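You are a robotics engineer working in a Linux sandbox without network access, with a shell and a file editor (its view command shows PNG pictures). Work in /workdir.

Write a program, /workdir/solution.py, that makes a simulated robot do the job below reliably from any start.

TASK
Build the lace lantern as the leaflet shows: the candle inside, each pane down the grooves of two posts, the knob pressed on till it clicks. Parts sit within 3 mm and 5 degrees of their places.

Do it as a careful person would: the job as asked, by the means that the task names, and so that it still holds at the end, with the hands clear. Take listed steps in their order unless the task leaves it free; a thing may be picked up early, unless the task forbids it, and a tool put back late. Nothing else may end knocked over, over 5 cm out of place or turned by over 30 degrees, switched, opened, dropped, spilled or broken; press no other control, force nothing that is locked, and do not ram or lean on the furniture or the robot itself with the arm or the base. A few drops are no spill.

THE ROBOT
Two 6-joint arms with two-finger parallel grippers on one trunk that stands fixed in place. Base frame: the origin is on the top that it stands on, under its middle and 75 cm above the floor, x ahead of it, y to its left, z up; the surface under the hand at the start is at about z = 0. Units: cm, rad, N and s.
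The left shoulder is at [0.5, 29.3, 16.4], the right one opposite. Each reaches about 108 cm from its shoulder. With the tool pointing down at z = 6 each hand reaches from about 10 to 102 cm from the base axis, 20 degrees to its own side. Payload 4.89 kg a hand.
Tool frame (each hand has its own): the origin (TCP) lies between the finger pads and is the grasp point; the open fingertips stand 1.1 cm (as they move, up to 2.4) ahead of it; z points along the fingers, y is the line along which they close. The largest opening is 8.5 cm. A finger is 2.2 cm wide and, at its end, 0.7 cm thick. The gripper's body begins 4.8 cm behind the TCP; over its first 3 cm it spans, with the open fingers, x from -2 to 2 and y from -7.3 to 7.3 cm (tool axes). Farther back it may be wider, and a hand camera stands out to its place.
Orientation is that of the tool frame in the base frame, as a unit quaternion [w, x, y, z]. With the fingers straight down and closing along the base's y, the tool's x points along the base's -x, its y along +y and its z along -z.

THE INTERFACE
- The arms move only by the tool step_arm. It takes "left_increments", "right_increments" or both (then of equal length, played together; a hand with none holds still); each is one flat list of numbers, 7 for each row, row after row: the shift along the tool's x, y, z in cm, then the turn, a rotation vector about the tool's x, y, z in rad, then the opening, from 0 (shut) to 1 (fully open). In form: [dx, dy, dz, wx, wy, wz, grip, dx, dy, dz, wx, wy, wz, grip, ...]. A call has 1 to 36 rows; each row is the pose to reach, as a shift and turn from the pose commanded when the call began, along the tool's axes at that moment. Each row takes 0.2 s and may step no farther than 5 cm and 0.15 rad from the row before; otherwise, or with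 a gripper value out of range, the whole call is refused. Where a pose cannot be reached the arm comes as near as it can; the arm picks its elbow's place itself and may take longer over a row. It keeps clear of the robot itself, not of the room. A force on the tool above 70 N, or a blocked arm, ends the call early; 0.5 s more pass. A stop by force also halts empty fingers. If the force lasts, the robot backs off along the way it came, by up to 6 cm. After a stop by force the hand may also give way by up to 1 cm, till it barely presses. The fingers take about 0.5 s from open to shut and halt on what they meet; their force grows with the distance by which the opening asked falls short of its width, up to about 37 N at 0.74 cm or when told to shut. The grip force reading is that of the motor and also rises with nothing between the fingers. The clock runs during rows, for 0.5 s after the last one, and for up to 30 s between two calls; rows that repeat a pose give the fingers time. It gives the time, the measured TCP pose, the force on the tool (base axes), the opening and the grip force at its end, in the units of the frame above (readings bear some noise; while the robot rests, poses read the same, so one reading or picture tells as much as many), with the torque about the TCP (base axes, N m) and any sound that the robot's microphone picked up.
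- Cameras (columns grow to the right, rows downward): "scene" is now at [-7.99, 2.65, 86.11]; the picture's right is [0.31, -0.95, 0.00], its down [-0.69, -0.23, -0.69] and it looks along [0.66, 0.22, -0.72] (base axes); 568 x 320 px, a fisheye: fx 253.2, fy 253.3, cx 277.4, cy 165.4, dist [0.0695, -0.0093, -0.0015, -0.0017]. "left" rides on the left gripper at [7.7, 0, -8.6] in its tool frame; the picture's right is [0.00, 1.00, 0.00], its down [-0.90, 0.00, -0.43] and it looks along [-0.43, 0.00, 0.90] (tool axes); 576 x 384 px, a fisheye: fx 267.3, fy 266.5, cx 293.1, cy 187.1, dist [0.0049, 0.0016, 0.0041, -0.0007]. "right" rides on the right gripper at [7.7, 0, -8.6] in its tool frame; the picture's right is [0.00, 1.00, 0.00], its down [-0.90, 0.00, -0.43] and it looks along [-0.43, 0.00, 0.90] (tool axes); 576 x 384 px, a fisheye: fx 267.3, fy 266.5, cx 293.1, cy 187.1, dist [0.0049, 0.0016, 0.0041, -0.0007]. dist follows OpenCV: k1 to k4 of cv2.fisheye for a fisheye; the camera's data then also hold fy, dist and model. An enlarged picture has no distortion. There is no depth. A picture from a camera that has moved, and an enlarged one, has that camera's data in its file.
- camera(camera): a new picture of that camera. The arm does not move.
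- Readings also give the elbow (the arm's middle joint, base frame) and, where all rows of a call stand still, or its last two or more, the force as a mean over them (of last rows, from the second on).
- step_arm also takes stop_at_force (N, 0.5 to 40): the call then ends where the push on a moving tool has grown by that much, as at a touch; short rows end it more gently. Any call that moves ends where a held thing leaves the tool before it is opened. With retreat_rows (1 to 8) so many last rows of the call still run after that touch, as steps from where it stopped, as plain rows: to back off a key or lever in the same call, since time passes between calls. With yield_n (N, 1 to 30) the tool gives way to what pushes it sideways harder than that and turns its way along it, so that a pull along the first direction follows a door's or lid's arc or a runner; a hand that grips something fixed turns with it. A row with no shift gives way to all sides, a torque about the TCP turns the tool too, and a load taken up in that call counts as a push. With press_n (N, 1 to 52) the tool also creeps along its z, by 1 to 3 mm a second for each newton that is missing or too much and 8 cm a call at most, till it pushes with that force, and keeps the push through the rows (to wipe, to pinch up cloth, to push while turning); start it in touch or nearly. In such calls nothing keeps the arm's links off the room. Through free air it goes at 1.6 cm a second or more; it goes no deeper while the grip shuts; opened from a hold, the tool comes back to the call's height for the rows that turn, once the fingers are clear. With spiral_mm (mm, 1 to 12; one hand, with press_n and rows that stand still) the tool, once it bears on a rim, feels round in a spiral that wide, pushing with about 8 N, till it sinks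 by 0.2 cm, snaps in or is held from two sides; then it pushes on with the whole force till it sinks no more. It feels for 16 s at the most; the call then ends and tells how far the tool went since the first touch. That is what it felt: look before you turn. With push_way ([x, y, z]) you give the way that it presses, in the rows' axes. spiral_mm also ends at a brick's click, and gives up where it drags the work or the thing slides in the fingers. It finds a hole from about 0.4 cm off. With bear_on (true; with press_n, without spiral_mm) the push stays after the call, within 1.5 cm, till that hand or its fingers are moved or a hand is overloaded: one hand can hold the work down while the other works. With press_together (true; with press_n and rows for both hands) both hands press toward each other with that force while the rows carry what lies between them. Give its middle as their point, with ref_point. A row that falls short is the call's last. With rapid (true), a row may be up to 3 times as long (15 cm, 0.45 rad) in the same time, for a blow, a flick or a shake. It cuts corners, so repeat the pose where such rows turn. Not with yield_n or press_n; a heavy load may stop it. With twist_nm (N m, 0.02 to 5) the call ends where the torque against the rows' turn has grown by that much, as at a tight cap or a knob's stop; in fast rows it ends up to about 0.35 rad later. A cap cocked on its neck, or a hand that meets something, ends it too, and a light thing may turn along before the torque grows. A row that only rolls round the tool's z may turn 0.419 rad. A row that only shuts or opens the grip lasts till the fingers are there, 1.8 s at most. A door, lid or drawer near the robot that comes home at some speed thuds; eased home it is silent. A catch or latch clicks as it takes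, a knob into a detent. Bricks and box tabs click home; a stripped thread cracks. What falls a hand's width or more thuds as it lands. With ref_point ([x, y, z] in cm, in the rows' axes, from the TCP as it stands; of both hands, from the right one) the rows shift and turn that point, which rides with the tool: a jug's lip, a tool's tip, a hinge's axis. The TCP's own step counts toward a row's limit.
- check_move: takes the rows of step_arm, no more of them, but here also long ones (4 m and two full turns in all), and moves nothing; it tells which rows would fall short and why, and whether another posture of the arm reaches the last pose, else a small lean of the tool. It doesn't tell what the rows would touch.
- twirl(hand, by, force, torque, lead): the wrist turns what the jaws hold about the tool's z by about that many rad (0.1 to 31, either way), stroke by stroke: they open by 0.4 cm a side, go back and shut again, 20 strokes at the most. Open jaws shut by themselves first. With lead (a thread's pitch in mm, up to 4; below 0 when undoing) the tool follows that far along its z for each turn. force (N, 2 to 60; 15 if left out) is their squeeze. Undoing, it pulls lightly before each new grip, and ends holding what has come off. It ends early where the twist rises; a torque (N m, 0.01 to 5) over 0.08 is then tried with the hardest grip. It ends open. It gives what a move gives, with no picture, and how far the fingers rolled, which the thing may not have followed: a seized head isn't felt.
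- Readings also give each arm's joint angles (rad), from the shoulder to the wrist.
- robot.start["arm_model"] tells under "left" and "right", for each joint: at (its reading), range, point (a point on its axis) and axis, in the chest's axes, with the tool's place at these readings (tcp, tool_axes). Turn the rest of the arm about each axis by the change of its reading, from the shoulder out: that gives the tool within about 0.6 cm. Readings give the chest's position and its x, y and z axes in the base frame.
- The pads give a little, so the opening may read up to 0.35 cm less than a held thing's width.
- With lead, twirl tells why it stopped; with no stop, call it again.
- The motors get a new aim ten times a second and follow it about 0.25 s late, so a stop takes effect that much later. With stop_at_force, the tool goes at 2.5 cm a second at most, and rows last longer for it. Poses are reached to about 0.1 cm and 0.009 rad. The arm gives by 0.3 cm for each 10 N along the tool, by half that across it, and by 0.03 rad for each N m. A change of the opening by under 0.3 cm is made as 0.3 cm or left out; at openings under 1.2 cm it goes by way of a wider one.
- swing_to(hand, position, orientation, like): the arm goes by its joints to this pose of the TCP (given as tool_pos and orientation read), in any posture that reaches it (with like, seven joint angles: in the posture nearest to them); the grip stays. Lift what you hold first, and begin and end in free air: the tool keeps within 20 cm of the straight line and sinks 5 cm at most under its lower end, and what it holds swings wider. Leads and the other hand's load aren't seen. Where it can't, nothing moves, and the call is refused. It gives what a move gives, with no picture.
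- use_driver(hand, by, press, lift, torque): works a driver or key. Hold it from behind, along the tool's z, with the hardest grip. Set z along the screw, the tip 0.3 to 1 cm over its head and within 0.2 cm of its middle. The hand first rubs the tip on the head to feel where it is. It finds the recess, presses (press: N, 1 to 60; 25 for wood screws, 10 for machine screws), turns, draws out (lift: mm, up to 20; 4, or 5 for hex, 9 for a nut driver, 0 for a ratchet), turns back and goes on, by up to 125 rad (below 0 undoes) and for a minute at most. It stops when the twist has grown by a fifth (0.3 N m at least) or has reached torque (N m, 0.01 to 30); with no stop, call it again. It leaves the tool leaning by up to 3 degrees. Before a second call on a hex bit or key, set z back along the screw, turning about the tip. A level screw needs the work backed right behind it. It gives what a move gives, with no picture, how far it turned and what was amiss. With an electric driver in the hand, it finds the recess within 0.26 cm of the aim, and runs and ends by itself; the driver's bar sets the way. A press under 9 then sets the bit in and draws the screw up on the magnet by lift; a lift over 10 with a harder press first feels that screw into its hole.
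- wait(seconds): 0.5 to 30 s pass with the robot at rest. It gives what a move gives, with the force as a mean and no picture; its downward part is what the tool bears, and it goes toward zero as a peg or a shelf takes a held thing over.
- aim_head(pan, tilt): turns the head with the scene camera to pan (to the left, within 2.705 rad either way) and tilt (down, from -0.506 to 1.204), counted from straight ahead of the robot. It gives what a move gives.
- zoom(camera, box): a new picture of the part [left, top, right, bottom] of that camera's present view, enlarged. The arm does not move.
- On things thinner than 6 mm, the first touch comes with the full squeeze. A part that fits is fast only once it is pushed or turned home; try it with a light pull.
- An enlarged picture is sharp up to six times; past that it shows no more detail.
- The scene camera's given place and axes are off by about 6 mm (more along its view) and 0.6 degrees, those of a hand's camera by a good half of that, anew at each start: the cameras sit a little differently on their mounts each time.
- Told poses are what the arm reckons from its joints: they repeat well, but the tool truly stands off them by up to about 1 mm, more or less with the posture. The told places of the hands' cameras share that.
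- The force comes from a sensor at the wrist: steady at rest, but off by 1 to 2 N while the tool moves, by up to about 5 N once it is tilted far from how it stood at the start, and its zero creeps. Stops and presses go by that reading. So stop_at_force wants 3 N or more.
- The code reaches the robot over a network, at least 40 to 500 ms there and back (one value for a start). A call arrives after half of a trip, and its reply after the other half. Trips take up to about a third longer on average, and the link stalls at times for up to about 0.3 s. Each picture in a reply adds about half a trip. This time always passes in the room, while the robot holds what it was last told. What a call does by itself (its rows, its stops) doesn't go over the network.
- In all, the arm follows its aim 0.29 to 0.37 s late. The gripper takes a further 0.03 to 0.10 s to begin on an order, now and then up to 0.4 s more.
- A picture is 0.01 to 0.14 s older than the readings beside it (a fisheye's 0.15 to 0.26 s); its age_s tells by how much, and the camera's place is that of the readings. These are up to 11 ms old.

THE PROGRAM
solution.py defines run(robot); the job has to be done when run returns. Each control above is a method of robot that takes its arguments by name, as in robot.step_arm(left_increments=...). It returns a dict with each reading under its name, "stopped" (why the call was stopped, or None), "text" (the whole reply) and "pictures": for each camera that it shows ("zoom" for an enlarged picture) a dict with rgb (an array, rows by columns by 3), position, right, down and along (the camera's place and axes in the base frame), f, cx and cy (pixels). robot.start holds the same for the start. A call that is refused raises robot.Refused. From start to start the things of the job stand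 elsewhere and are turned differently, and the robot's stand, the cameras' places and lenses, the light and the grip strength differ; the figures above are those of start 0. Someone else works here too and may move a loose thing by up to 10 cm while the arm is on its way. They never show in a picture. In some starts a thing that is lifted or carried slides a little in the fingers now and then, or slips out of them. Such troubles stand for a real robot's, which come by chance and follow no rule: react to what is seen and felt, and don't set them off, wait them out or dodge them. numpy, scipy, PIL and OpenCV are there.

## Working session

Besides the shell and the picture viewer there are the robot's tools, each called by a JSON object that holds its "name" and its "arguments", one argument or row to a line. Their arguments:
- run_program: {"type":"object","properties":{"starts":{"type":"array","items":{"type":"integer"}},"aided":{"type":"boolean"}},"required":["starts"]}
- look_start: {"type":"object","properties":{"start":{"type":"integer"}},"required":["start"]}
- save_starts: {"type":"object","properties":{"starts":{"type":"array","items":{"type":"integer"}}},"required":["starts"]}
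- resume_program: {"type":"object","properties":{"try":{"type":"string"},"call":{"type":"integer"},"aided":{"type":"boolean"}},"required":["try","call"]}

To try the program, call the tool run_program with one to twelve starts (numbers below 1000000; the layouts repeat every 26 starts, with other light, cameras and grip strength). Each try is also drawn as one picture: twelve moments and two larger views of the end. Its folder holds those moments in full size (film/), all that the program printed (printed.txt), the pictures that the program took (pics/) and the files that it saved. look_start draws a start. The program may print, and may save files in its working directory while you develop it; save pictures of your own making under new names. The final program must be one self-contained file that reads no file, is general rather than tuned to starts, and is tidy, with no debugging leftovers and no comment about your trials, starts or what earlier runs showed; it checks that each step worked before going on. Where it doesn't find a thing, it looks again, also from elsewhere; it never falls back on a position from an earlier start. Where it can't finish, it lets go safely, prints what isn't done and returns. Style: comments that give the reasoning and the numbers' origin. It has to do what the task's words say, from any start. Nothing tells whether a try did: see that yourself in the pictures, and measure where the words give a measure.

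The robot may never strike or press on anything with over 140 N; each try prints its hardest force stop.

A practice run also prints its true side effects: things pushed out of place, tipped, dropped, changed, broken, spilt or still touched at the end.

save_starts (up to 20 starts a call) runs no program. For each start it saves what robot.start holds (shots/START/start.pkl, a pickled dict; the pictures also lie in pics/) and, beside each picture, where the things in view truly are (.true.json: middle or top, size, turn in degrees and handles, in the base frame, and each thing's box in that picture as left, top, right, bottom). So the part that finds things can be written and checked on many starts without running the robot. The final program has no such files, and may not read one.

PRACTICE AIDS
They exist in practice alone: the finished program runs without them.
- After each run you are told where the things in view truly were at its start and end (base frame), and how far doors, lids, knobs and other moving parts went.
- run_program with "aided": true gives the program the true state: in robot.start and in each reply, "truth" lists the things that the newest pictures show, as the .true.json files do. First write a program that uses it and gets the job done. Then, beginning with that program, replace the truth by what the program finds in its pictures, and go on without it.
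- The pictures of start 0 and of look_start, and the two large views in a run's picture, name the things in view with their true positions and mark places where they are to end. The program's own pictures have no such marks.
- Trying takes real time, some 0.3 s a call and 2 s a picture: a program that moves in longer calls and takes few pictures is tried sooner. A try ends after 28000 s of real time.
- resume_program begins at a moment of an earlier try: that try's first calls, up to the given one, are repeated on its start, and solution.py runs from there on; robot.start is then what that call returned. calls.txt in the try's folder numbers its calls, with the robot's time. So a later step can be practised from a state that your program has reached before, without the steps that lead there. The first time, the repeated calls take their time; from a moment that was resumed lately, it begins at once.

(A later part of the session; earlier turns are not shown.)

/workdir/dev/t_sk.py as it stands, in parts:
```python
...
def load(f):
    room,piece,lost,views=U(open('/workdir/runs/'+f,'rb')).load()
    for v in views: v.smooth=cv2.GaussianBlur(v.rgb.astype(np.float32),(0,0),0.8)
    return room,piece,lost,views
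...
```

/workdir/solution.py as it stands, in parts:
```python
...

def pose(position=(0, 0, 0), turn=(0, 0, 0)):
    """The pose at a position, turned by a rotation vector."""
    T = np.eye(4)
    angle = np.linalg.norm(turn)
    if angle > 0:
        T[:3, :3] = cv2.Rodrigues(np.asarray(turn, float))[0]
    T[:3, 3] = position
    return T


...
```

View /workdir/dev/s2.png

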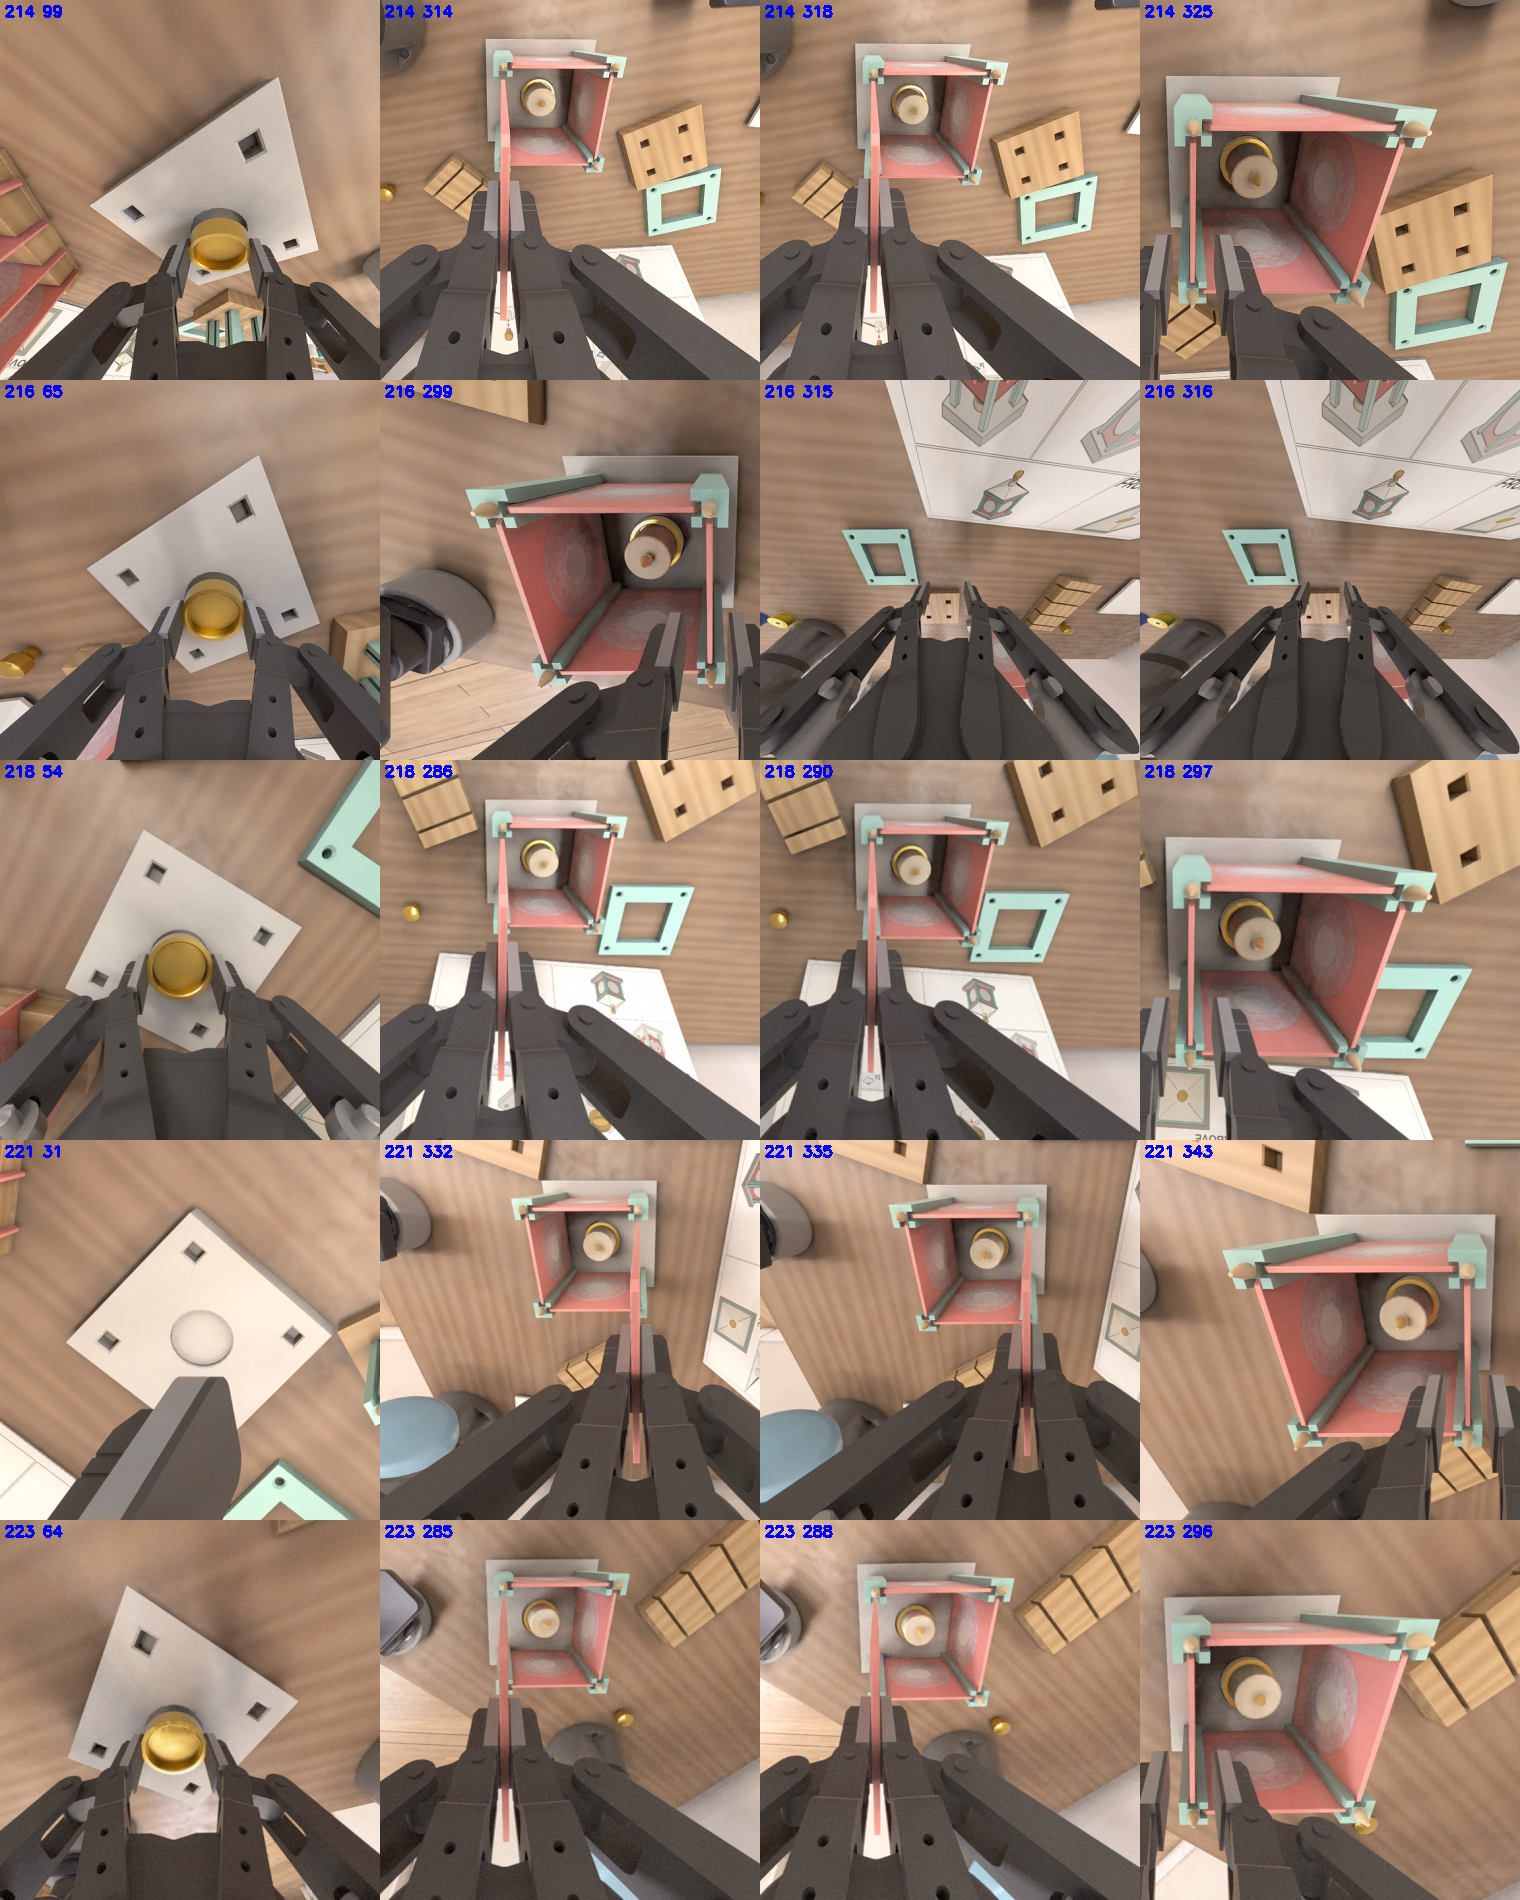

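View /workdir/runs/046_start218/film.png

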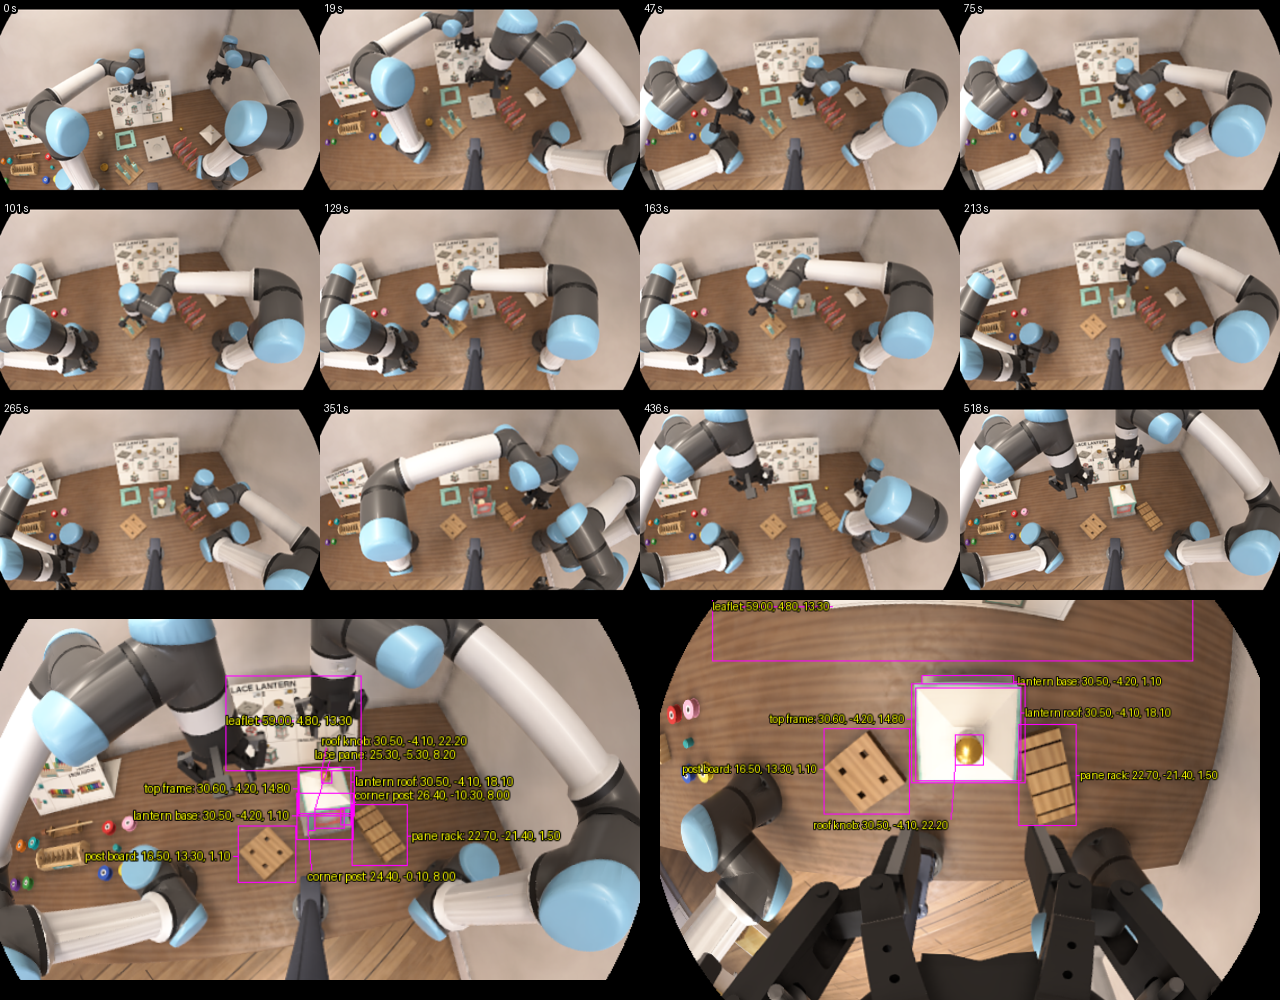

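{"name": "run_program", "arguments": {
  "starts": [226,227,228,229,230,231,232]
}}

```text
start 226: the program ran to its end; ended at 549 s after 328 calls; force stops 0; side effects: none; picture: runs/047_start226/film.png
truly, at the start (base frame, cm): lantern base middle [17.8, -10.5, 1.1], turned 25.0 degrees; candle cup middle [16.5, 27.7, 0.9], turned 19.0 degrees; flameless candle middle [2.8, 15.7, 3.2], turned -153.0 degrees; corner post middle [18.9, 16.5, 8.0], turned -66.0 degrees; lace pane middle [31.6, -22.3, 6.6], turned -62.0 degrees; corner post middle [24.4, 18.9, 8.0], turned 24.0 degrees; lace pane middle [35.6, -20.2, 6.6], turned -62.0 degrees; corner post middle [21.3, 11.0, 8.0], turned -66.0 degrees; lace pane middle [39.6, -18.1, 6.6], turned -62.0 degrees; corner post middle [26.8, 13.4, 8.0], turned -156.0 degrees; lace pane middle [43.6, -16.0, 6.6], turned -62.0 degrees; top frame middle [38.2, 16.6, 0.6], turned -79.0 degrees; lantern roof middle [53.7, -33.1, 3.5], turned 126.0 degrees; roof knob middle [21.9, -37.6, 1.6], turned 128.0 degrees; leaflet middle [61.0, 2.2, 13.3], turned -77.0 degrees
truly, at the end (base frame, cm): lantern base middle [17.8, -10.5, 1.1], turned 25.0 degrees; candle cup middle [17.8, -10.4, 2.5], turned 45.0 degrees; corner post middle [24.7, -13.0, 8.0], turned 115.0 degrees; lace pane middle [13.2, -12.7, 8.2], turned -65.0 degrees; corner post middle [10.9, -7.9, 8.0], turned -66.0 degrees; lace pane middle [22.5, -8.3, 8.2], turned -65.0 degrees; corner post middle [15.3, -17.4, 8.0], turned 25.0 degrees; lace pane middle [20.0, -15.1, 8.2], turned -155.0 degrees; corner post middle [20.4, -3.6, 8.0], turned -155.0 degrees; lace pane middle [15.7, -5.7, 8.2], turned -155.0 degrees;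 top frame middle [17.9, -10.5, 14.8], turned -155.0 degrees; lantern roof middle [17.9, -10.4, 18.1], turned -155.0 degrees; roof knob middle [17.9, -10.4, 22.2], turned -177.0 degrees; pane rack middle [37.6, -19.1, 1.5], turned -62.0 degrees; post board middle [22.9, 15.0, 1.1], turned -66.0 degrees
The lantern is built, and the knob has clicked.

start 227: the program ran to its end; ended at 514 s after 344 calls; force stops 0; side effects: none; picture: runs/047_start227/film.png
truly, at the start (base frame, cm): lantern base middle [23.0, -4.8, 1.1], turned -50.0 degrees; candle cup middle [-0.3, 25.4, 0.9], turned 115.0 degrees; flameless candle middle [12.2, 29.6, 3.2], turned 118.0 degrees; corner post middle [10.7, 9.9, 8.0], turned -48.0 degrees; lace pane middle [20.3, -31.0, 6.6], turned -49.0 degrees; corner post middle [15.1, 13.9, 8.0], turned 42.0 degrees; lace pane middle [23.7, -28.0, 6.6], turned -49.0 degrees; corner post middle [14.7, 5.4, 8.0], turned -48.0 degrees; lace pane middle [27.1, -25.1, 6.6], turned -49.0 degrees; corner post middle [19.2, 9.4, 8.0], turned -138.0 degrees; lace pane middle [30.5, -22.1, 6.6], turned -49.0 degrees; top frame middle [28.9, 24.8, 0.6], turned 122.0 degrees; lantern roof middle [43.7, -31.4, 3.5], turned 24.0 degrees; roof knob middle [7.3, -4.9, 1.6], turned 47.0 degrees; leaflet middle [54.2, 1.8, 13.3], turned -79.0 degrees; pane rack middle [25.4, -26.5, 1.5], turned -49.0 degrees
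truly, at the end (base frame, cm): lantern base middle [23.0, -4.8, 1.1], turned -50.0 degrees; candle cup middle [23.0, -4.8, 2.5], turned 65.0 degrees; flameless candle middle [23.0, -4.9, 5.6], turned 128.0 degrees; corner post middle [30.3, -5.5, 8.0], turned 130.0 degrees; lace pane middle [19.7, -0.9, 8.2], turned 40.0 degrees; corner post middle [22.3, -12.1, 8.0], turned 40.0 degrees; lace pane middle [26.3, -8.8, 8.2], turned 40.0 degrees; corner post middle [15.7, -4.2, 8.0], turned -50.0 degrees; corner post middle [23.7, 2.5, 8.0], turned -141.0 degrees; lace pane middle [19.0, -8.2, 8.2], turned -50.0 degrees; top frame middle [23.0, -4.9, 14.8], turned 40.0 degrees; lantern roof middle [23.0, -4.9, 18.1], turned 40.0 degrees; roof knob middle [23.0, -4.9, 22.2], turned 57.0 degrees; pane rack middle [25.5, -26.5, 1.5], turned -49.0 degrees; post board middle [15.0, 9.6, 1.1], turned -48.0 degrees; leaflet middle [54.2, 1.8, 13.3], turned -79.0 degrees
The lantern is built, and the knob has clicked.

start 228: the program ran to its end; ended at 529 s after 317 calls; force stops 0; side effects: none; picture: runs/047_start228/film.png
truly, at the start (base frame, cm): lantern base middle [30.5, -4.2, 1.1], turned -79.0 degrees; candle cup middle [21.5, 24.9, 0.9], turned -28.0 degrees; flameless candle middle [8.1, 22.3, 3.2], turned 60.0 degrees; corner post middle [11.5, 7.5, 8.0], turned -65.0 degrees; lace pane middle [27.0, -22.8, 6.6], turned -68.0 degrees; corner post middle [16.9, 10.1, 8.0], turned 25.0 degrees; lace pane middle [31.2, -21.1, 6.6], turned -68.0 degrees; corner post middle [14.0, 2.1, 8.0], turned -65.0 degrees; lace pane middle [35.4, -19.4, 6.6], turned -68.0 degrees; corner post middle [19.5, 4.7, 8.0], turned -155.0 degrees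; lace pane middle [39.5, -17.7, 6.6], turned -68.0 degrees; top frame middle [38.2, 16.6, 0.6], turned -79.0 degrees; lantern roof middle [41.7, -41.9, 3.5], turned 85.0 degrees; roof knob middle [47.8, -27.3, 1.6], turned 137.0 degrees; leaflet middle [59.9, 0.0, 13.3], turned -80.0 degrees; pane rack middle [33.3, -20.3, 1.5], turned -68.0 degrees
truly, at the end (base frame, cm): lantern base middle [30.5, -4.2, 1.1], turned -79.0 degrees; candle cup middle [30.5, -4.3, 2.5], turned -47.0 degrees; flameless candle middle [30.4, -4.3, 5.6], turned 11.0 degrees; corner post middle [36.6, -8.4, 8.0], turned 101.0 degrees; lace pane middle [31.5, -9.3, 8.2], turned 11.0 degrees; corner post middle [26.4, -10.3, 8.0], turned 11.0 degrees; lace pane middle [29.5, 0.9, 8.2], turned 11.0 degrees; corner post middle [24.4, -0.1, 8.0], turned -79.0 degrees; lace pane middle [25.5, -5.1, 8.2], turned -79.0 degrees; corner post middle [34.6, 1.9, 8.0], turned -169.0 degrees; lace pane middle [35.6, -3.2, 8.2], turned -79.0 degrees; top frame middle [30.5, -4.3, 14.8], turned -79.0 degrees; lantern roof middle [30.6, -4.2, 18.1], turned -169.0 degrees; roof knob middle [30.6, -4.2, 22.2], turned 178.0 degrees; pane rack middle [33.3, -20.3, 1.5], turned -68.0 degrees; post board middle [15.5, 6.1, 1.1], turned -65.0 degrees
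The lantern is built, and the knob has clicked.

start 229: the program ran to its end; ended at 500 s after 335 calls; force stops 0; side effects: none; picture: runs/047_start229/film.png
truly, at the start (base frame, cm): lantern base middle [14.6, -6.6, 1.1], turned -42.0 degrees; candle cup middle [23.6, 32.2, 0.9], turned -124.0 degrees; flameless candle middle [8.3, 8.1, 3.2], turned 36.0 degrees; corner post middle [17.1, 18.8, 8.0], turned -93.0 degrees; lace pane middle [25.9, -24.2, 6.6], turned -58.0 degrees; corner post middle [23.0, 18.5, 8.0], turned -3.0 degrees; lace pane middle [29.7, -21.8, 6.6], turned -58.0 degrees; corner post middle [16.7, 12.9, 8.0], turned -93.0 degrees; lace pane middle [33.5, -19.4, 6.6], turned -58.0 degrees; corner post middle [22.7, 12.5, 8.0], turned 177.0 degrees; lace pane middle [37.3, -17.0, 6.6], turned -58.0 degrees; top frame middle [37.4, 9.5, 0.6], turned -62.0 degrees; lantern roof middle [48.4, -25.2, 3.5], turned -51.0 degrees; roof knob middle [30.9, -4.3, 1.6], turned 104.0 degrees; leaflet middle [61.3, 1.8, 13.3], turned -79.0 degrees; pane rack middle [31.6, -20.6, 1.5], turned -58.0 degrees
truly, at the end (base frame, cm): lantern base middle [14.6, -6.6, 1.1], turned -42.0 degrees; candle cup middle [14.6, -6.6, 2.5], turned -107.0 degrees; flameless candle middle [14.6, -6.5, 5.6], turned 23.0 degrees; corner post middle [7.2, -6.9, 8.0], turned -42.0 degrees; lace pane middle [10.8, -3.1, 8.2], turned 48.0 degrees; corner post middle [14.9, -13.9, 8.0], turned 48.0 degrees; lace pane middle [18.5, -10.1, 8.2], turned -132.0 degrees; corner post middle [14.2, 0.8, 8.0], turned -132.0 degrees; lace pane middle [18.1, -2.7, 8.2], turned -42.0 degrees; corner post middle [21.9, -6.2, 8.0], turned 138.0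 degrees; lace pane middle [11.2, -10.4, 8.2], turned -42.0 degrees; top frame middle [14.6, -6.6, 14.8], turned -42.0 degrees; lantern roof middle [14.5, -6.5, 18.1], turned -42.0 degrees; roof knob middle [14.5, -6.5, 22.2], turned 122.0 degrees; pane rack middle [31.6, -20.6, 1.5], turned -58.0 degrees; post board middle [19.9, 15.7, 1.1], turned -93.0 degrees
The lantern is built, and the knob has clicked.

start 230: the program ran to its end; ended at 631 s after 392 calls; force stops 0; side effects: none; picture: runs/047_start230/film.png
truly, at the start (base frame, cm): lantern base middle [21.0, -21.8, 1.1], turned 40.0 degrees; candle cup middle [11.4, 12.8, 0.9], turned -13.0 degrees; flameless candle middle [20.3, 17.6, 3.2], turned -91.0 degrees; corner post middle [24.1, 4.8, 8.0], turned -68.0 degrees; lace pane middle [32.5, -31.9, 6.6], turned -76.0 degrees; corner post middle [29.7, 7.1, 8.0], turned 22.0 degrees; lace pane middle [36.9, -30.9, 6.6], turned -76.0 degrees; corner post middle [26.4, -0.8, 8.0], turned -68.0 degrees; lace pane middle [41.3, -29.8, 6.6], turned -76.0 degrees; corner post middle [31.9, 1.5, 8.0], turned -158.0 degrees; lace pane middle [45.6, -28.7, 6.6], turned -76.0 degrees; top frame middle [44.4, 16.9, 0.6], turned -52.0 degrees; lantern roof middle [55.1, -44.4, 3.5], turned -49.0 degrees; roof knob middle [46.5, -51.6, 1.6], turned 23.0 degrees; post board middle [28.0, 3.1, 1.1], turned -68.0 degrees; leaflet middle [64.2, -10.1, 13.3], turned -75.0 degrees
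truly, at the end (base frame, cm): lantern base middle [21.0, -21.8, 1.1], turned 40.0 degrees; candle cup middle [20.9, -21.8, 2.5], turned -33.0 degrees; flameless candle middle [20.9, -21.8, 5.6], turned -116.0 degrees; corner post middle [28.3, -22.5, 8.0], turned 130.0 degrees; lace pane middle [24.9, -18.4, 8.2], turned -50.0 degrees; corner post middle [20.3, -29.1, 8.0], turned 40.0 degrees; lace pane middle [17.0, -25.2, 8.2], turned -50.0 degrees; corner post middle [13.6, -21.1, 8.0], turned -50.0 degrees; lace pane middle [17.7, -17.8, 8.2], turned -141.0 degrees; corner post middle [21.7, -14.5, 8.0], turned -140.0 degrees; lace pane middle [24.3, -25.8, 8.2], turned -140.0 degrees; top frame middle [21.0, -21.9, 14.8], turned -50.0 degrees; lantern roof middle [20.9, -22.0, 18.1], turned -50.0 degrees; roof knob middle [20.9, -22.0, 22.2], turned 5.0 degrees; pane rack middle [39.1, -30.3, 1.5], turned -76.0 degrees; post board middle [28.0, 3.1, 1.1], turned -68.0 degrees
Trying again: the cup left the fingers.
Trying again: the frame isn't where it was.
The lantern is built, and the knob has clicked.

start 231: the program ran to its end; ended at 495 s after 326 calls; force stops 0; side effects: none; picture: runs/047_start231/film.png
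truly, at the start (base frame, cm): lantern base middle [30.5, -4.2, 1.1], turned -65.0 degrees; candle cup middle [7.0, 20.9, 0.9], turned 175.0 degrees; flameless candle middle [9.9, 30.2, 3.2], turned 90.0 degrees; corner post middle [18.5, 15.8, 8.0], turned -79.0 degrees; lace pane middle [28.9, -25.2, 6.6], turned -64.0 degrees; corner post middle [24.3, 17.0, 8.0], turned 11.0 degrees; lace pane middle [33.0, -23.2, 6.6], turned -64.0 degrees; corner post middle [19.6, 10.0, 8.0], turned -79.0 degrees; lace pane middle [37.0, -21.2, 6.6], turned -64.0 degrees; corner post middle [25.5, 11.1, 8.0], turned -169.0 degrees; lace pane middle [41.0, -19.2, 6.6], turned -64.0 degrees; top frame middle [33.7, 26.0, 0.6], turned 128.0 degrees; lantern roof middle [53.3, -39.5, 3.5], turned 114.0 degrees; roof knob middle [22.6, -29.6, 1.6], turned 158.0 degrees; leaflet middle [57.5, 0.7, 13.3], turned -76.0 degrees; pane rack middle [35.0, -22.2, 1.5], turned -64.0 degrees
truly, at the end (base frame, cm): lantern base middle [30.5, -4.2, 1.1], turned -65.0 degrees; candle cup middle [30.5, -4.2, 2.5], turned 140.0 degrees; flameless candle middle [30.5, -4.3, 5.6], turned 26.0 degrees; corner post middle [37.5, -6.6, 8.0], turned 115.0 degrees; lace pane middle [32.8, -8.8, 8.2], turned 25.0 degrees; corner post middle [28.1, -11.1, 8.0], turned 25.0 degrees; lace pane middle [28.3, 0.5, 8.2], turned 26.0 degrees; corner post middle [23.6, -1.7, 8.0], turned -65.0 degrees; lace pane middle [25.8, -6.4, 8.2], turned -64.0 degrees; corner post middle [33.0, 2.8, 8.0], turned -155.0 degrees; lace pane middle [35.2, -1.9, 8.2], turned -64.0 degrees; top frame middle [30.6, -4.2, 14.8], turned 115.0 degrees; lantern roof middle [30.6, -4.2, 18.1], turned -155.0 degrees; roof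 knob middle [30.6, -4.2, 22.2], turned -177.0 degrees; leaflet middle [57.5, 0.7, 13.3], turned -76.0 degrees; post board middle [22.0, 13.4, 1.1], turned -79.0 degrees
The lantern is built, and the knob has clicked.

start 232: the program ran to its end; ended at 506 s after 321 calls; force stops 0; side effects: none; picture: runs/047_start232/film.png
truly, at the start (base frame, cm): lantern base middle [27.1, -8.1, 1.1], turned -73.0 degrees; candle cup middle [3.0, 15.4, 0.9], turned -26.0 degrees; flameless candle middle [7.8, -15.5, 3.2], turned 89.0 degrees; corner post middle [14.5, 12.1, 8.0], turned -64.0 degrees; lace pane middle [19.2, -27.5, 6.6], turned -98.0 degrees; corner post middle [19.8, 14.7, 8.0], turned 26.0 degrees; lace pane middle [23.7, -28.2, 6.6], turned -98.0 degrees; corner post middle [17.1, 6.7, 8.0], turned -64.0 degrees; lace pane middle [28.1, -28.8, 6.6], turned -98.0 degrees; corner post middle [22.5, 9.3, 8.0], turned -154.0 degrees; lace pane middle [32.6, -29.4, 6.6], turned -98.0 degrees; top frame middle [34.6, 13.1, 0.6], turned -79.0 degrees; lantern roof middle [48.8, -38.3, 3.5], turned 48.0 degrees; roof knob middle [26.1, -47.5, 1.6], turned 92.0 degrees; leaflet middle [55.0, -0.7, 13.3], turned -82.0 degrees; pane rack middle [25.9, -28.5, 1.5], turned -98.0 degrees
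truly, at the end (base frame, cm): lantern base middle [27.2, -8.1, 1.1], turned -73.0 degrees; corner post middle [23.7, -14.5, 8.0], turned 16.0 degrees; lace pane middle [22.2, -9.6, 8.2], turned -73.0 degrees; corner post middle [20.7, -4.6, 8.0], turned -75.0 degrees; lace pane middle [28.7, -13.0, 8.2], turned -163.0 degrees; corner post middle [30.7, -1.6, 8.0], turned -163.0 degrees; lace pane middle [25.8, -3.1, 8.2], turned -163.0 degrees; top frame middle [27.2, -8.1, 14.8], turned -73.0 degrees; lantern roof middle [27.2, -8.1, 18.1], turned 106.0 degrees; roof knob middle [27.2, -8.1, 22.2], turned 168.0 degrees; leaflet middle [55.0, -0.7, 13.3], turned -82.0 degrees; post board middle [18.5, 10.7, 1.1], turned -64.0 degrees; pane rack middle [26.1, -28.5, 1.5], turned -98.0 degrees
The lantern is built, and the knob has clicked.
```

{"name": "run_program", "arguments": {
  "starts": [233,234,235,236,237,238,239]
}}

```text
start 233: the program ran to its end; ended at 493 s after 350 calls; force stops 0; side effects: none; picture: runs/048_start233/film.png
truly, at the start (base frame, cm): lantern base middle [23.4, -4.2, 1.1], turned -79.0 degrees; candle cup middle [-8.2, 20.3, 0.9], turned -53.0 degrees; flameless candle middle [16.5, 37.4, 3.2], turned -68.0 degrees; corner post middle [11.3, 20.2, 8.0], turned -90.0 degrees; lace pane middle [7.5, -12.3, 6.6], turned -108.0 degrees; corner post middle [17.3, 20.1, 8.0], turned 0.0 degrees; lace pane middle [11.6, -13.7, 6.6], turned -108.0 degrees; corner post middle [11.3, 14.2, 8.0], turned -90.0 degrees; lace pane middle [14.4, -18.8, 6.6], turned -108.0 degrees; corner post middle [17.3, 14.1, 8.0], turned 180.0 degrees; lace pane middle [19.0, -19.4, 6.6], turned -108.0 degrees; top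 frame middle [31.1, 16.6, 0.6], turned -79.0 degrees; lantern roof middle [33.4, -37.7, 3.5], turned 100.0 degrees; roof knob middle [42.4, -23.6, 1.6], turned 64.0 degrees; leaflet middle [54.1, 0.5, 13.3], turned -80.0 degrees
truly, at the end (base frame, cm): lantern base middle [23.4, -4.2, 1.1], turned -79.0 degrees; candle cup middle [23.4, -4.2, 2.5], turned -12.0 degrees; flameless candle middle [23.4, -4.3, 5.6], turned -57.0 degrees; corner post middle [17.3, -0.1, 8.0], turned -79.0 degrees; lace pane middle [28.5, -3.3, 8.2], turned -79.0 degrees; corner post middle [19.3, -10.3, 8.0], turned 12.0 degrees; lace pane middle [18.3, -5.2, 8.2], turned -79.0 degrees; corner post middle [29.5, -8.3, 8.0], turned 101.0 degrees; lace pane middle [22.4, 0.9, 8.2], turned -169.0 degrees; corner post middle [27.5, 1.9, 8.0], turned -169.0 degrees; lace pane middle [24.4, -9.3, 8.2], turned -169.0 degrees; top frame middle [23.4, -4.3, 14.8], turned -79.0 degrees; lantern roof middle [23.4, -4.2, 18.1], turned -169.0 degrees; roof knob middle [23.4, -4.2, 22.2], turned 105.0 degrees; pane rack middle [12.9, -16.9, 1.5], turned -108.0 degrees; leaflet middle [54.1, 0.5, 13.3], turned -80.0 degrees
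Trying again: the right arm stopped short.
The lantern is built, and the knob has clicked.

start 234: the program ran to its end; ended at 476 s after 338 calls; force stops 0; side effects: none; picture: runs/048_start234/film.png
truly, at the start (base frame, cm): lantern base middle [30.0, -4.9, 1.1], turned -59.0 degrees; candle cup middle [21.5, 34.7, 0.9], turned -117.0 degrees; flameless candle middle [12.3, 28.4, 3.2], turned 175.0 degrees; corner post middle [11.4, 8.7, 8.0], turned -55.0 degrees; lace pane middle [27.3, -31.8, 6.6], turned -54.0 degrees; corner post middle [16.3, 12.2, 8.0], turned 35.0 degrees; lace pane middle [30.9, -29.2, 6.6], turned -54.0 degrees; corner post middle [14.8, 3.8, 8.0], turned -55.0 degrees; lace pane middle [34.6, -26.5, 6.6], turned -54.0 degrees; corner post middle [19.7, 7.2, 8.0], turned -145.0 degrees; lace pane middle [38.2, -23.9, 6.6], turned -54.0 degrees; top frame middle [38.2, 16.6, 0.6], turned -79.0 degrees; lantern roof middle [49.1, -40.3, 3.5], turned -32.0 degrees; roof knob middle [20.9, -14.7, 1.6], turned -156.0 degrees; leaflet middle [58.4, 5.2, 13.3], turned -80.0 degrees; pane rack middle [32.8, -27.8, 1.5], turned -54.0 degrees
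truly, at the end (base frame, cm): lantern base middle [30.0, -4.9, 1.1], turned -59.0 degrees; candle cup middle [30.0, -5.0, 2.5], turned -169.0 degrees; flameless candle middle [29.9, -5.0, 5.6], turned 146.0 degrees; corner post middle [37.1, -6.7, 8.0], turned 121.0 degrees; lace pane middle [32.6, -9.4, 8.2], turned 31.0 degrees; corner post middle [28.2, -12.0, 8.0], turned 31.0 degrees; lace pane middle [27.3, -0.5, 8.2], turned 31.0 degrees; corner post middle [22.9, -3.1, 8.0], turned -58.0 degrees; lace pane middle [25.5, -7.6, 8.2], turned -59.0 degrees; corner post middle [31.8, 2.2, 8.0], turned -149.0 degrees; lace pane middle [34.5, -2.2, 8.2], turned -59.0 degrees; top frame middle [30.0, -5.0, 14.8], turned -59.0 degrees; lantern roof middle [30.0, -5.0, 18.1], turned 31.0 degrees; roof knob middle [30.0, -5.0, 22.2], turned -155.0 degrees; leaflet middle [58.4, 5.2, 13.3], turned -80.0 degrees; post board middle [15.3, 7.8, 1.1], turned -55.0 degrees
Trying again: the cup isn't where it was.
The lantern is built, and the knob has clicked.

start 235: the program ran to its end; ended at 488 s after 326 calls; force stops 0; side effects: none; picture: runs/048_start235/film.png
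truly, at the start (base frame, cm): lantern base middle [30.5, -4.2, 1.1], turned -79.0 degrees; candle cup middle [13.4, 29.4, 0.9], turned -164.0 degrees; flameless candle middle [7.1, 22.5, 3.2], turned 37.0 degrees; corner post middle [14.0, 12.2, 8.0], turned -97.0 degrees; lace pane middle [26.4, -23.7, 6.6], turned -81.0 degrees; corner post middle [20.0, 11.4, 8.0], turned -7.0 degrees; lace pane middle [30.8, -23.0, 6.6], turned -81.0 degrees; corner post middle [13.3, 6.2, 8.0], turned -97.0 degrees; lace pane middle [35.3, -22.3, 6.6], turned -81.0 degrees; corner post middle [19.2, 5.5, 8.0], turned 173.0 degrees; lace pane middle [39.7, -21.6, 6.6], turned -81.0 degrees; top frame middle [37.9, 21.9, 0.6], turned -63.0 degrees; lantern roof middle [43.7, -36.6, 3.5], turned -149.0 degrees; roof knob middle [15.1, -26.6, 1.6], turned -10.0 degrees; leaflet middle [60.2, -1.3, 13.3], turned -80.0 degrees
truly, at the end (base frame, cm): lantern base middle [30.5, -4.2, 1.1], turned -79.0 degrees; candle cup middle [30.5, -4.2, 2.5], turned 177.0 degrees; flameless candle middle [30.4, -4.2, 5.6], turned -11.0 degrees; corner post middle [36.6, -8.4, 8.0], turned 101.0 degrees; lace pane middle [31.5, -9.3, 8.2], turned 11.0 degrees; corner post middle [26.4, -10.3, 8.0], turned 11.0 degrees; lace pane middle [29.5, 0.9, 8.2], turned 11.0 degrees; corner post middle [24.4, -0.1, 8.0], turned -79.0 degrees; lace pane middle [25.4, -5.2, 8.2], turned -79.0 degrees; corner post middle [34.6, 1.8, 8.0], turned -169.0 degrees; lace pane middle [35.7, -3.2, 8.2], turned -79.0 degrees; top frame middle [30.5, -4.3, 14.8], turned -79.0 degrees; lantern roof middle [30.5, -4.2, 18.1], turned -79.0 degrees; roof knob middle [30.5, -4.2, 22.2], turned 1.0 degrees; pane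 rack middle [33.1, -22.6, 1.5], turned -81.0 degrees; post board middle [16.7, 8.9, 1.1], turned -97.0 degrees
The lantern is built, and the knob has clicked.

start 236: the program ran to its end; ended at 587 s after 405 calls; force stops 0; side effects: none; picture: runs/048_start236/film.png
truly, at the start (base frame, cm): lantern base middle [30.5, -11.3, 1.1], turned -79.0 degrees; candle cup middle [24.2, 26.6, 0.9], turned 2.0 degrees; flameless candle middle [12.9, 27.2, 3.2], turned 18.0 degrees; corner post middle [16.6, 12.0, 8.0], turned -107.0 degrees; lace pane middle [26.5, -30.1, 6.6], turned -79.0 degrees; corner post middle [22.3, 10.3, 8.0], turned -17.0 degrees; lace pane middle [30.9, -29.3, 6.6], turned -79.0 degrees; corner post middle [14.8, 6.3, 8.0], turned -107.0 degrees; lace pane middle [35.3, -28.4, 6.6], turned -79.0 degrees; corner post middle [20.6, 4.5, 8.0], turned 163.0 degrees; lace pane middle [39.7, -27.6, 6.6], turned -79.0 degrees; top frame middle [39.4, 11.0, 0.6], turned -77.0 degrees; lantern roof middle [32.4, -54.4, 3.5], turned -127.0 degrees; roof knob middle [7.9, -17.0, 1.6], turned -172.0 degrees; leaflet middle [62.2, -13.8, 13.3], turned -75.0 degrees; pane rack middle [33.1, -28.9, 1.5], turned -79.0 degrees
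truly, at the end (base frame, cm): lantern base middle [30.5, -11.3, 1.1], turned -79.0 degrees; corner post middle [26.4, -17.4, 8.0], turned 11.0 degrees; corner post middle [24.4, -7.2, 8.0], turned -80.0 degrees; lace pane middle [29.6, -6.2, 8.2], turned 11.0 degrees; corner post middle [34.7, -5.2, 8.0], turned -169.0 degrees; lace pane middle [25.5, -12.3, 8.2], turned -79.0 degrees; top frame middle [30.6, -11.4, 14.8], turned -79.0 degrees; lantern roof middle [30.6, -11.3, 18.1], turned -79.0 degrees; roof knob middle [30.6, -11.3, 22.2], turned -153.0 degrees; pane rack middle [33.1, -28.9, 1.5], turned -79.0 degrees; leaflet middle [62.2, -13.8, 13.3], turned -75.0 degrees
Trying again: the cup left the fingers.
Trying again: the roof left the fingers.
Trying again: the knob left the fingers.
The lantern is built, and the knob has clicked.

start 237: the program ran to its end; ended at 511 s after 345 calls; force stops 0; side effects: none; picture: runs/048_start237/film.png
truly, at the start (base frame, cm): lantern base middle [7.7, -15.7, 1.1], turned 48.0 degrees; candle cup middle [0.8, 23.6, 0.9], turned -62.0 degrees; flameless candle middle [21.6, -3.6, 3.2], turned -98.0 degrees; corner post middle [13.4, 14.6, 8.0], turned -77.0 degrees; lace pane middle [22.7, -29.8, 6.6], turned -70.0 degrees; corner post middle [19.2, 15.9, 8.0], turned 13.0 degrees; lace pane middle [26.9, -28.3, 6.6], turned -70.0 degrees; corner post middle [14.7, 8.7, 8.0], turned -77.0 degrees; lace pane middle [31.2, -26.7, 6.6], turned -70.0 degrees; corner post middle [20.6, 10.1, 8.0], turned -167.0 degrees; lace pane middle [35.4, -25.1, 6.6], turned -70.0 degrees; top frame middle [30.7, 17.3, 0.6], turned -85.0 degrees; lantern roof middle [35.7, -47.0, 3.5],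 turned 88.0 degrees; roof knob middle [38.6, -18.6, 1.6], turned -121.0 degrees; leaflet middle [54.1, 3.3, 13.3], turned -78.0 degrees; pane rack middle [29.1, -27.5, 1.5], turned -70.0 degrees
truly, at the end (base frame, cm): lantern base middle [7.7, -15.7, 1.1], turned 48.0 degrees; flameless candle middle [7.6, -15.7, 5.6], turned -111.0 degrees; corner post middle [0.3, -16.1, 8.0], turned -42.0 degrees; lace pane middle [3.9, -12.2, 8.2], turned -132.0 degrees; corner post middle [8.0, -23.1, 8.0], turned 48.0 degrees; lace pane middle [11.5, -19.2, 8.2], turned -132.0 degrees; corner post middle [7.3, -8.4, 8.0], turned -132.0 degrees; lace pane middle [11.2, -11.9, 8.2], turned -42.0 degrees; corner post middle [15.0, -15.4, 8.0], turned 138.0 degrees; lace pane middle [4.1, -19.6, 8.2], turned -43.0 degrees; top frame middle [7.7, -15.7, 14.8], turned -132.0 degrees; lantern roof middle [7.7, -15.7, 18.1], turned -42.0 degrees; roof knob middle [7.7, -15.7, 22.2], turned -134.0 degrees; pane rack middle [29.0, -27.5, 1.5], turned -70.0 degrees
Trying again: the roof isn't where it was.
The lantern is built, and the knob has clicked.

start 238: the program ran to its end; ended at 488 s after 329 calls; force stops 0; side effects: none; picture: runs/048_start238/film.png
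truly, at the start (base frame, cm): lantern base middle [32.4, -2.4, 1.1], turned -59.0 degrees; candle cup middle [13.1, 30.1, 0.9], turned -93.0 degrees; flameless candle middle [28.6, 16.3, 3.2], turned -16.0 degrees; corner post middle [9.9, 11.2, 8.0], turned -73.0 degrees; lace pane middle [24.5, -19.1, 6.6], turned -110.0 degrees; corner post middle [15.6, 13.0, 8.0], turned 17.0 degrees; lace pane middle [28.8, -20.6, 6.6], turned -110.0 degrees; corner post middle [11.7, 5.5, 8.0], turned -73.0 degrees; lace pane middle [33.0, -22.1, 6.6], turned -110.0 degrees; corner post middle [17.4, 7.3, 8.0], turned -163.0 degrees; lace pane middle [37.2, -23.6, 6.6], turned -110.0 degrees; top frame middle [42.8, 24.2, 0.6], turned -36.0 degrees; lantern roof middle [53.6, -38.9, 3.5], turned -158.0 degrees; roof knob middle [23.8, -32.4, 1.6], turned -117.0 degrees; leaflet middle [58.4, -7.2, 13.3], turned -65.0 degrees
truly, at the end (base frame, cm): lantern base middle [32.4, -2.4, 1.1], turned -59.0 degrees; candle cup middle [32.4, -2.4, 2.5], turned -93.0 degrees; flameless candle middle [32.4, -2.4, 5.6], turned -45.0 degrees; corner post middle [39.5, -4.2, 8.0], turned 121.0 degrees; lace pane middle [35.0, -6.8, 8.2], turned -149.0 degrees; corner post middle [30.5, -9.5, 8.0], turned 31.0 degrees; lace pane middle [29.8, 2.1, 8.2], turned -149.0 degrees; corner post middle [25.3, -0.5, 8.0], turned -59.0 degrees; lace pane middle [36.8, 0.3, 8.2], turned -59.0 degrees; corner post middle [34.2, 4.8, 8.0], turned -150.0 degrees; lace pane middle [27.9, -5.0, 8.2], turned -59.0 degrees; top frame middle [32.4, -2.3, 14.8], turned -59.0 degrees; lantern roof middle [32.4, -2.3, 18.1], turned -149.0 degrees; roof knob middle [32.4, -2.3, 22.2], turned -86.0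 degrees; post board middle [13.7, 9.2, 1.1], turned -73.0 degrees; leaflet middle [58.4, -7.2, 13.3], turned -65.0 degrees
The lantern is built, and the knob has clicked.

start 239: the program ran to its end; ended at 526 s after 328 calls; force stops 0; side effects: none; picture: runs/048_start239/film.png
truly, at the start (base frame, cm): lantern base middle [34.1, -14.8, 1.1], turned -79.0 degrees; candle cup middle [11.5, 19.9, 0.9], turned 119.0 degrees; flameless candle middle [13.9, -7.1, 3.2], turned 17.0 degrees; corner post middle [22.3, 5.6, 8.0], turned -76.0 degrees; lace pane middle [32.6, -40.1, 6.6], turned -66.0 degrees; corner post middle [28.1, 7.0, 8.0], turned 14.0 degrees; lace pane middle [36.7, -38.2, 6.6], turned -66.0 degrees; corner post middle [23.7, -0.2, 8.0], turned -76.0 degrees; lace pane middle [40.8, -36.4, 6.6], turned -66.0 degrees; corner post middle [29.6, 1.2, 8.0], turned -166.0 degrees; lace pane middle [44.9, -34.5, 6.6], turned -66.0 degrees; top frame middle [41.7, 6.0, 0.6], turned -79.0 degrees; lantern roof middle [55.2, -49.9, 3.5], turned 58.0 degrees; roof knob middle [38.5, -52.0, 1.6], turned -124.0 degrees; leaflet middle [62.0, -9.5, 13.3], turned -77.0 degrees; post board middle [25.9, 3.4, 1.1], turned -76.0 degrees
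truly, at the end (base frame, cm): lantern base middle [34.1, -14.8, 1.1], turned -79.0 degrees; candle cup middle [34.0, -14.9, 2.5], turned 69.0 degrees; flameless candle middle [34.0, -14.9, 5.6], turned 1.0 degrees; corner post middle [40.2, -18.9, 8.0], turned 101.0 degrees; lace pane middle [29.0, -15.8, 8.2], turned -79.0 degrees; corner post middle [29.9, -20.9, 8.0], turned 10.0 degrees; lace pane middle [39.1, -13.8, 8.2], turned -79.0 degrees; corner post middle [28.0, -10.7, 8.0], turned -79.0 degrees; lace pane middle [35.0, -19.9, 8.2], turned 11.0 degrees; corner post middle [38.2, -8.7, 8.0], turned -169.0 degrees; lace pane middle [33.0, -9.7, 8.2], turned 11.0 degrees; top frame middle [34.1, -14.7, 14.8], turned -79.0 degrees; lantern roof middle [34.1, -14.8, 18.1], turned 101.0 degrees; roof knob middle [34.1, -14.8, 22.2], turned -16.0 degrees; leaflet middle [62.0, -9.5, 13.3], turned -77.0 degrees; post board middle [25.9, 3.4, 1.1], turned -76.0 degrees
Trying again: the knob isn't where it was.
The lantern is built, and the knob has clicked.
```

```bash
cd /workdir; cat > dev/t_tmp2.py <<'E'
import glob,json,numpy as np,cv2
rows=[]
for r,s,b in (('047',226,(17.8,-10.5)),('047',227,(23,-4.8)),('047',232,(27.2,-8.1)),('048',236,(30.5,-11.3)),('048',237,(7.7,-15.7))):
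    picks=[]
    for j in sorted(glob.glob(f'runs/{r}_start{s}/pics/*_zoom.json')):
        n=int(j.split('/')[-1][:3])
        c=json.load(open(j)); P=np.r_[b,7.0]-np.array(c['position'])
        im=cv2.imread(j[:-5]+'.png'); h,w=im.shape[:2]; d=P@np.array(c['along'])
        u=c['f']*(P@np.array(c['right']))/d+c['cx']; v=c['f']*(P@np.array(c['down']))/d+c['cy']
        if d>0 and 0.2*w<u<0.8*w and 0.2*h<v<0.8*h and np.linalg.norm(P)<40: picks.append((n,im))
    row=[]
    for n,im in [picks[i] for i in (-10,-9,-6,-5,-1)]:
        im=cv2.resize(im,(340,340),interpolation=cv2.INTER_AREA)
        im=(255*(im/255.)**0.7).astype(np.uint8)
        cv2.putText(im,f'{s} {n}',(4,16),0,0.5,(255,0,0),2); row.append(im)
    rows.append(np.hstack(row))
cv2.imwrite('dev/s2.png',np.vstack(rows))
E
python3 dev/t_tmp2.py; md5sum solution.py runs/046_start214/solution.py runs/048_start239/solution.py
```

```text
dec836006e00afa34046715b7261cfbf  solution.py
dec836006e00afa34046715b7261cfbf  runs/046_start214/solution.py
dec836006e00afa34046715b7261cfbf  runs/048_start239/solution.py
```

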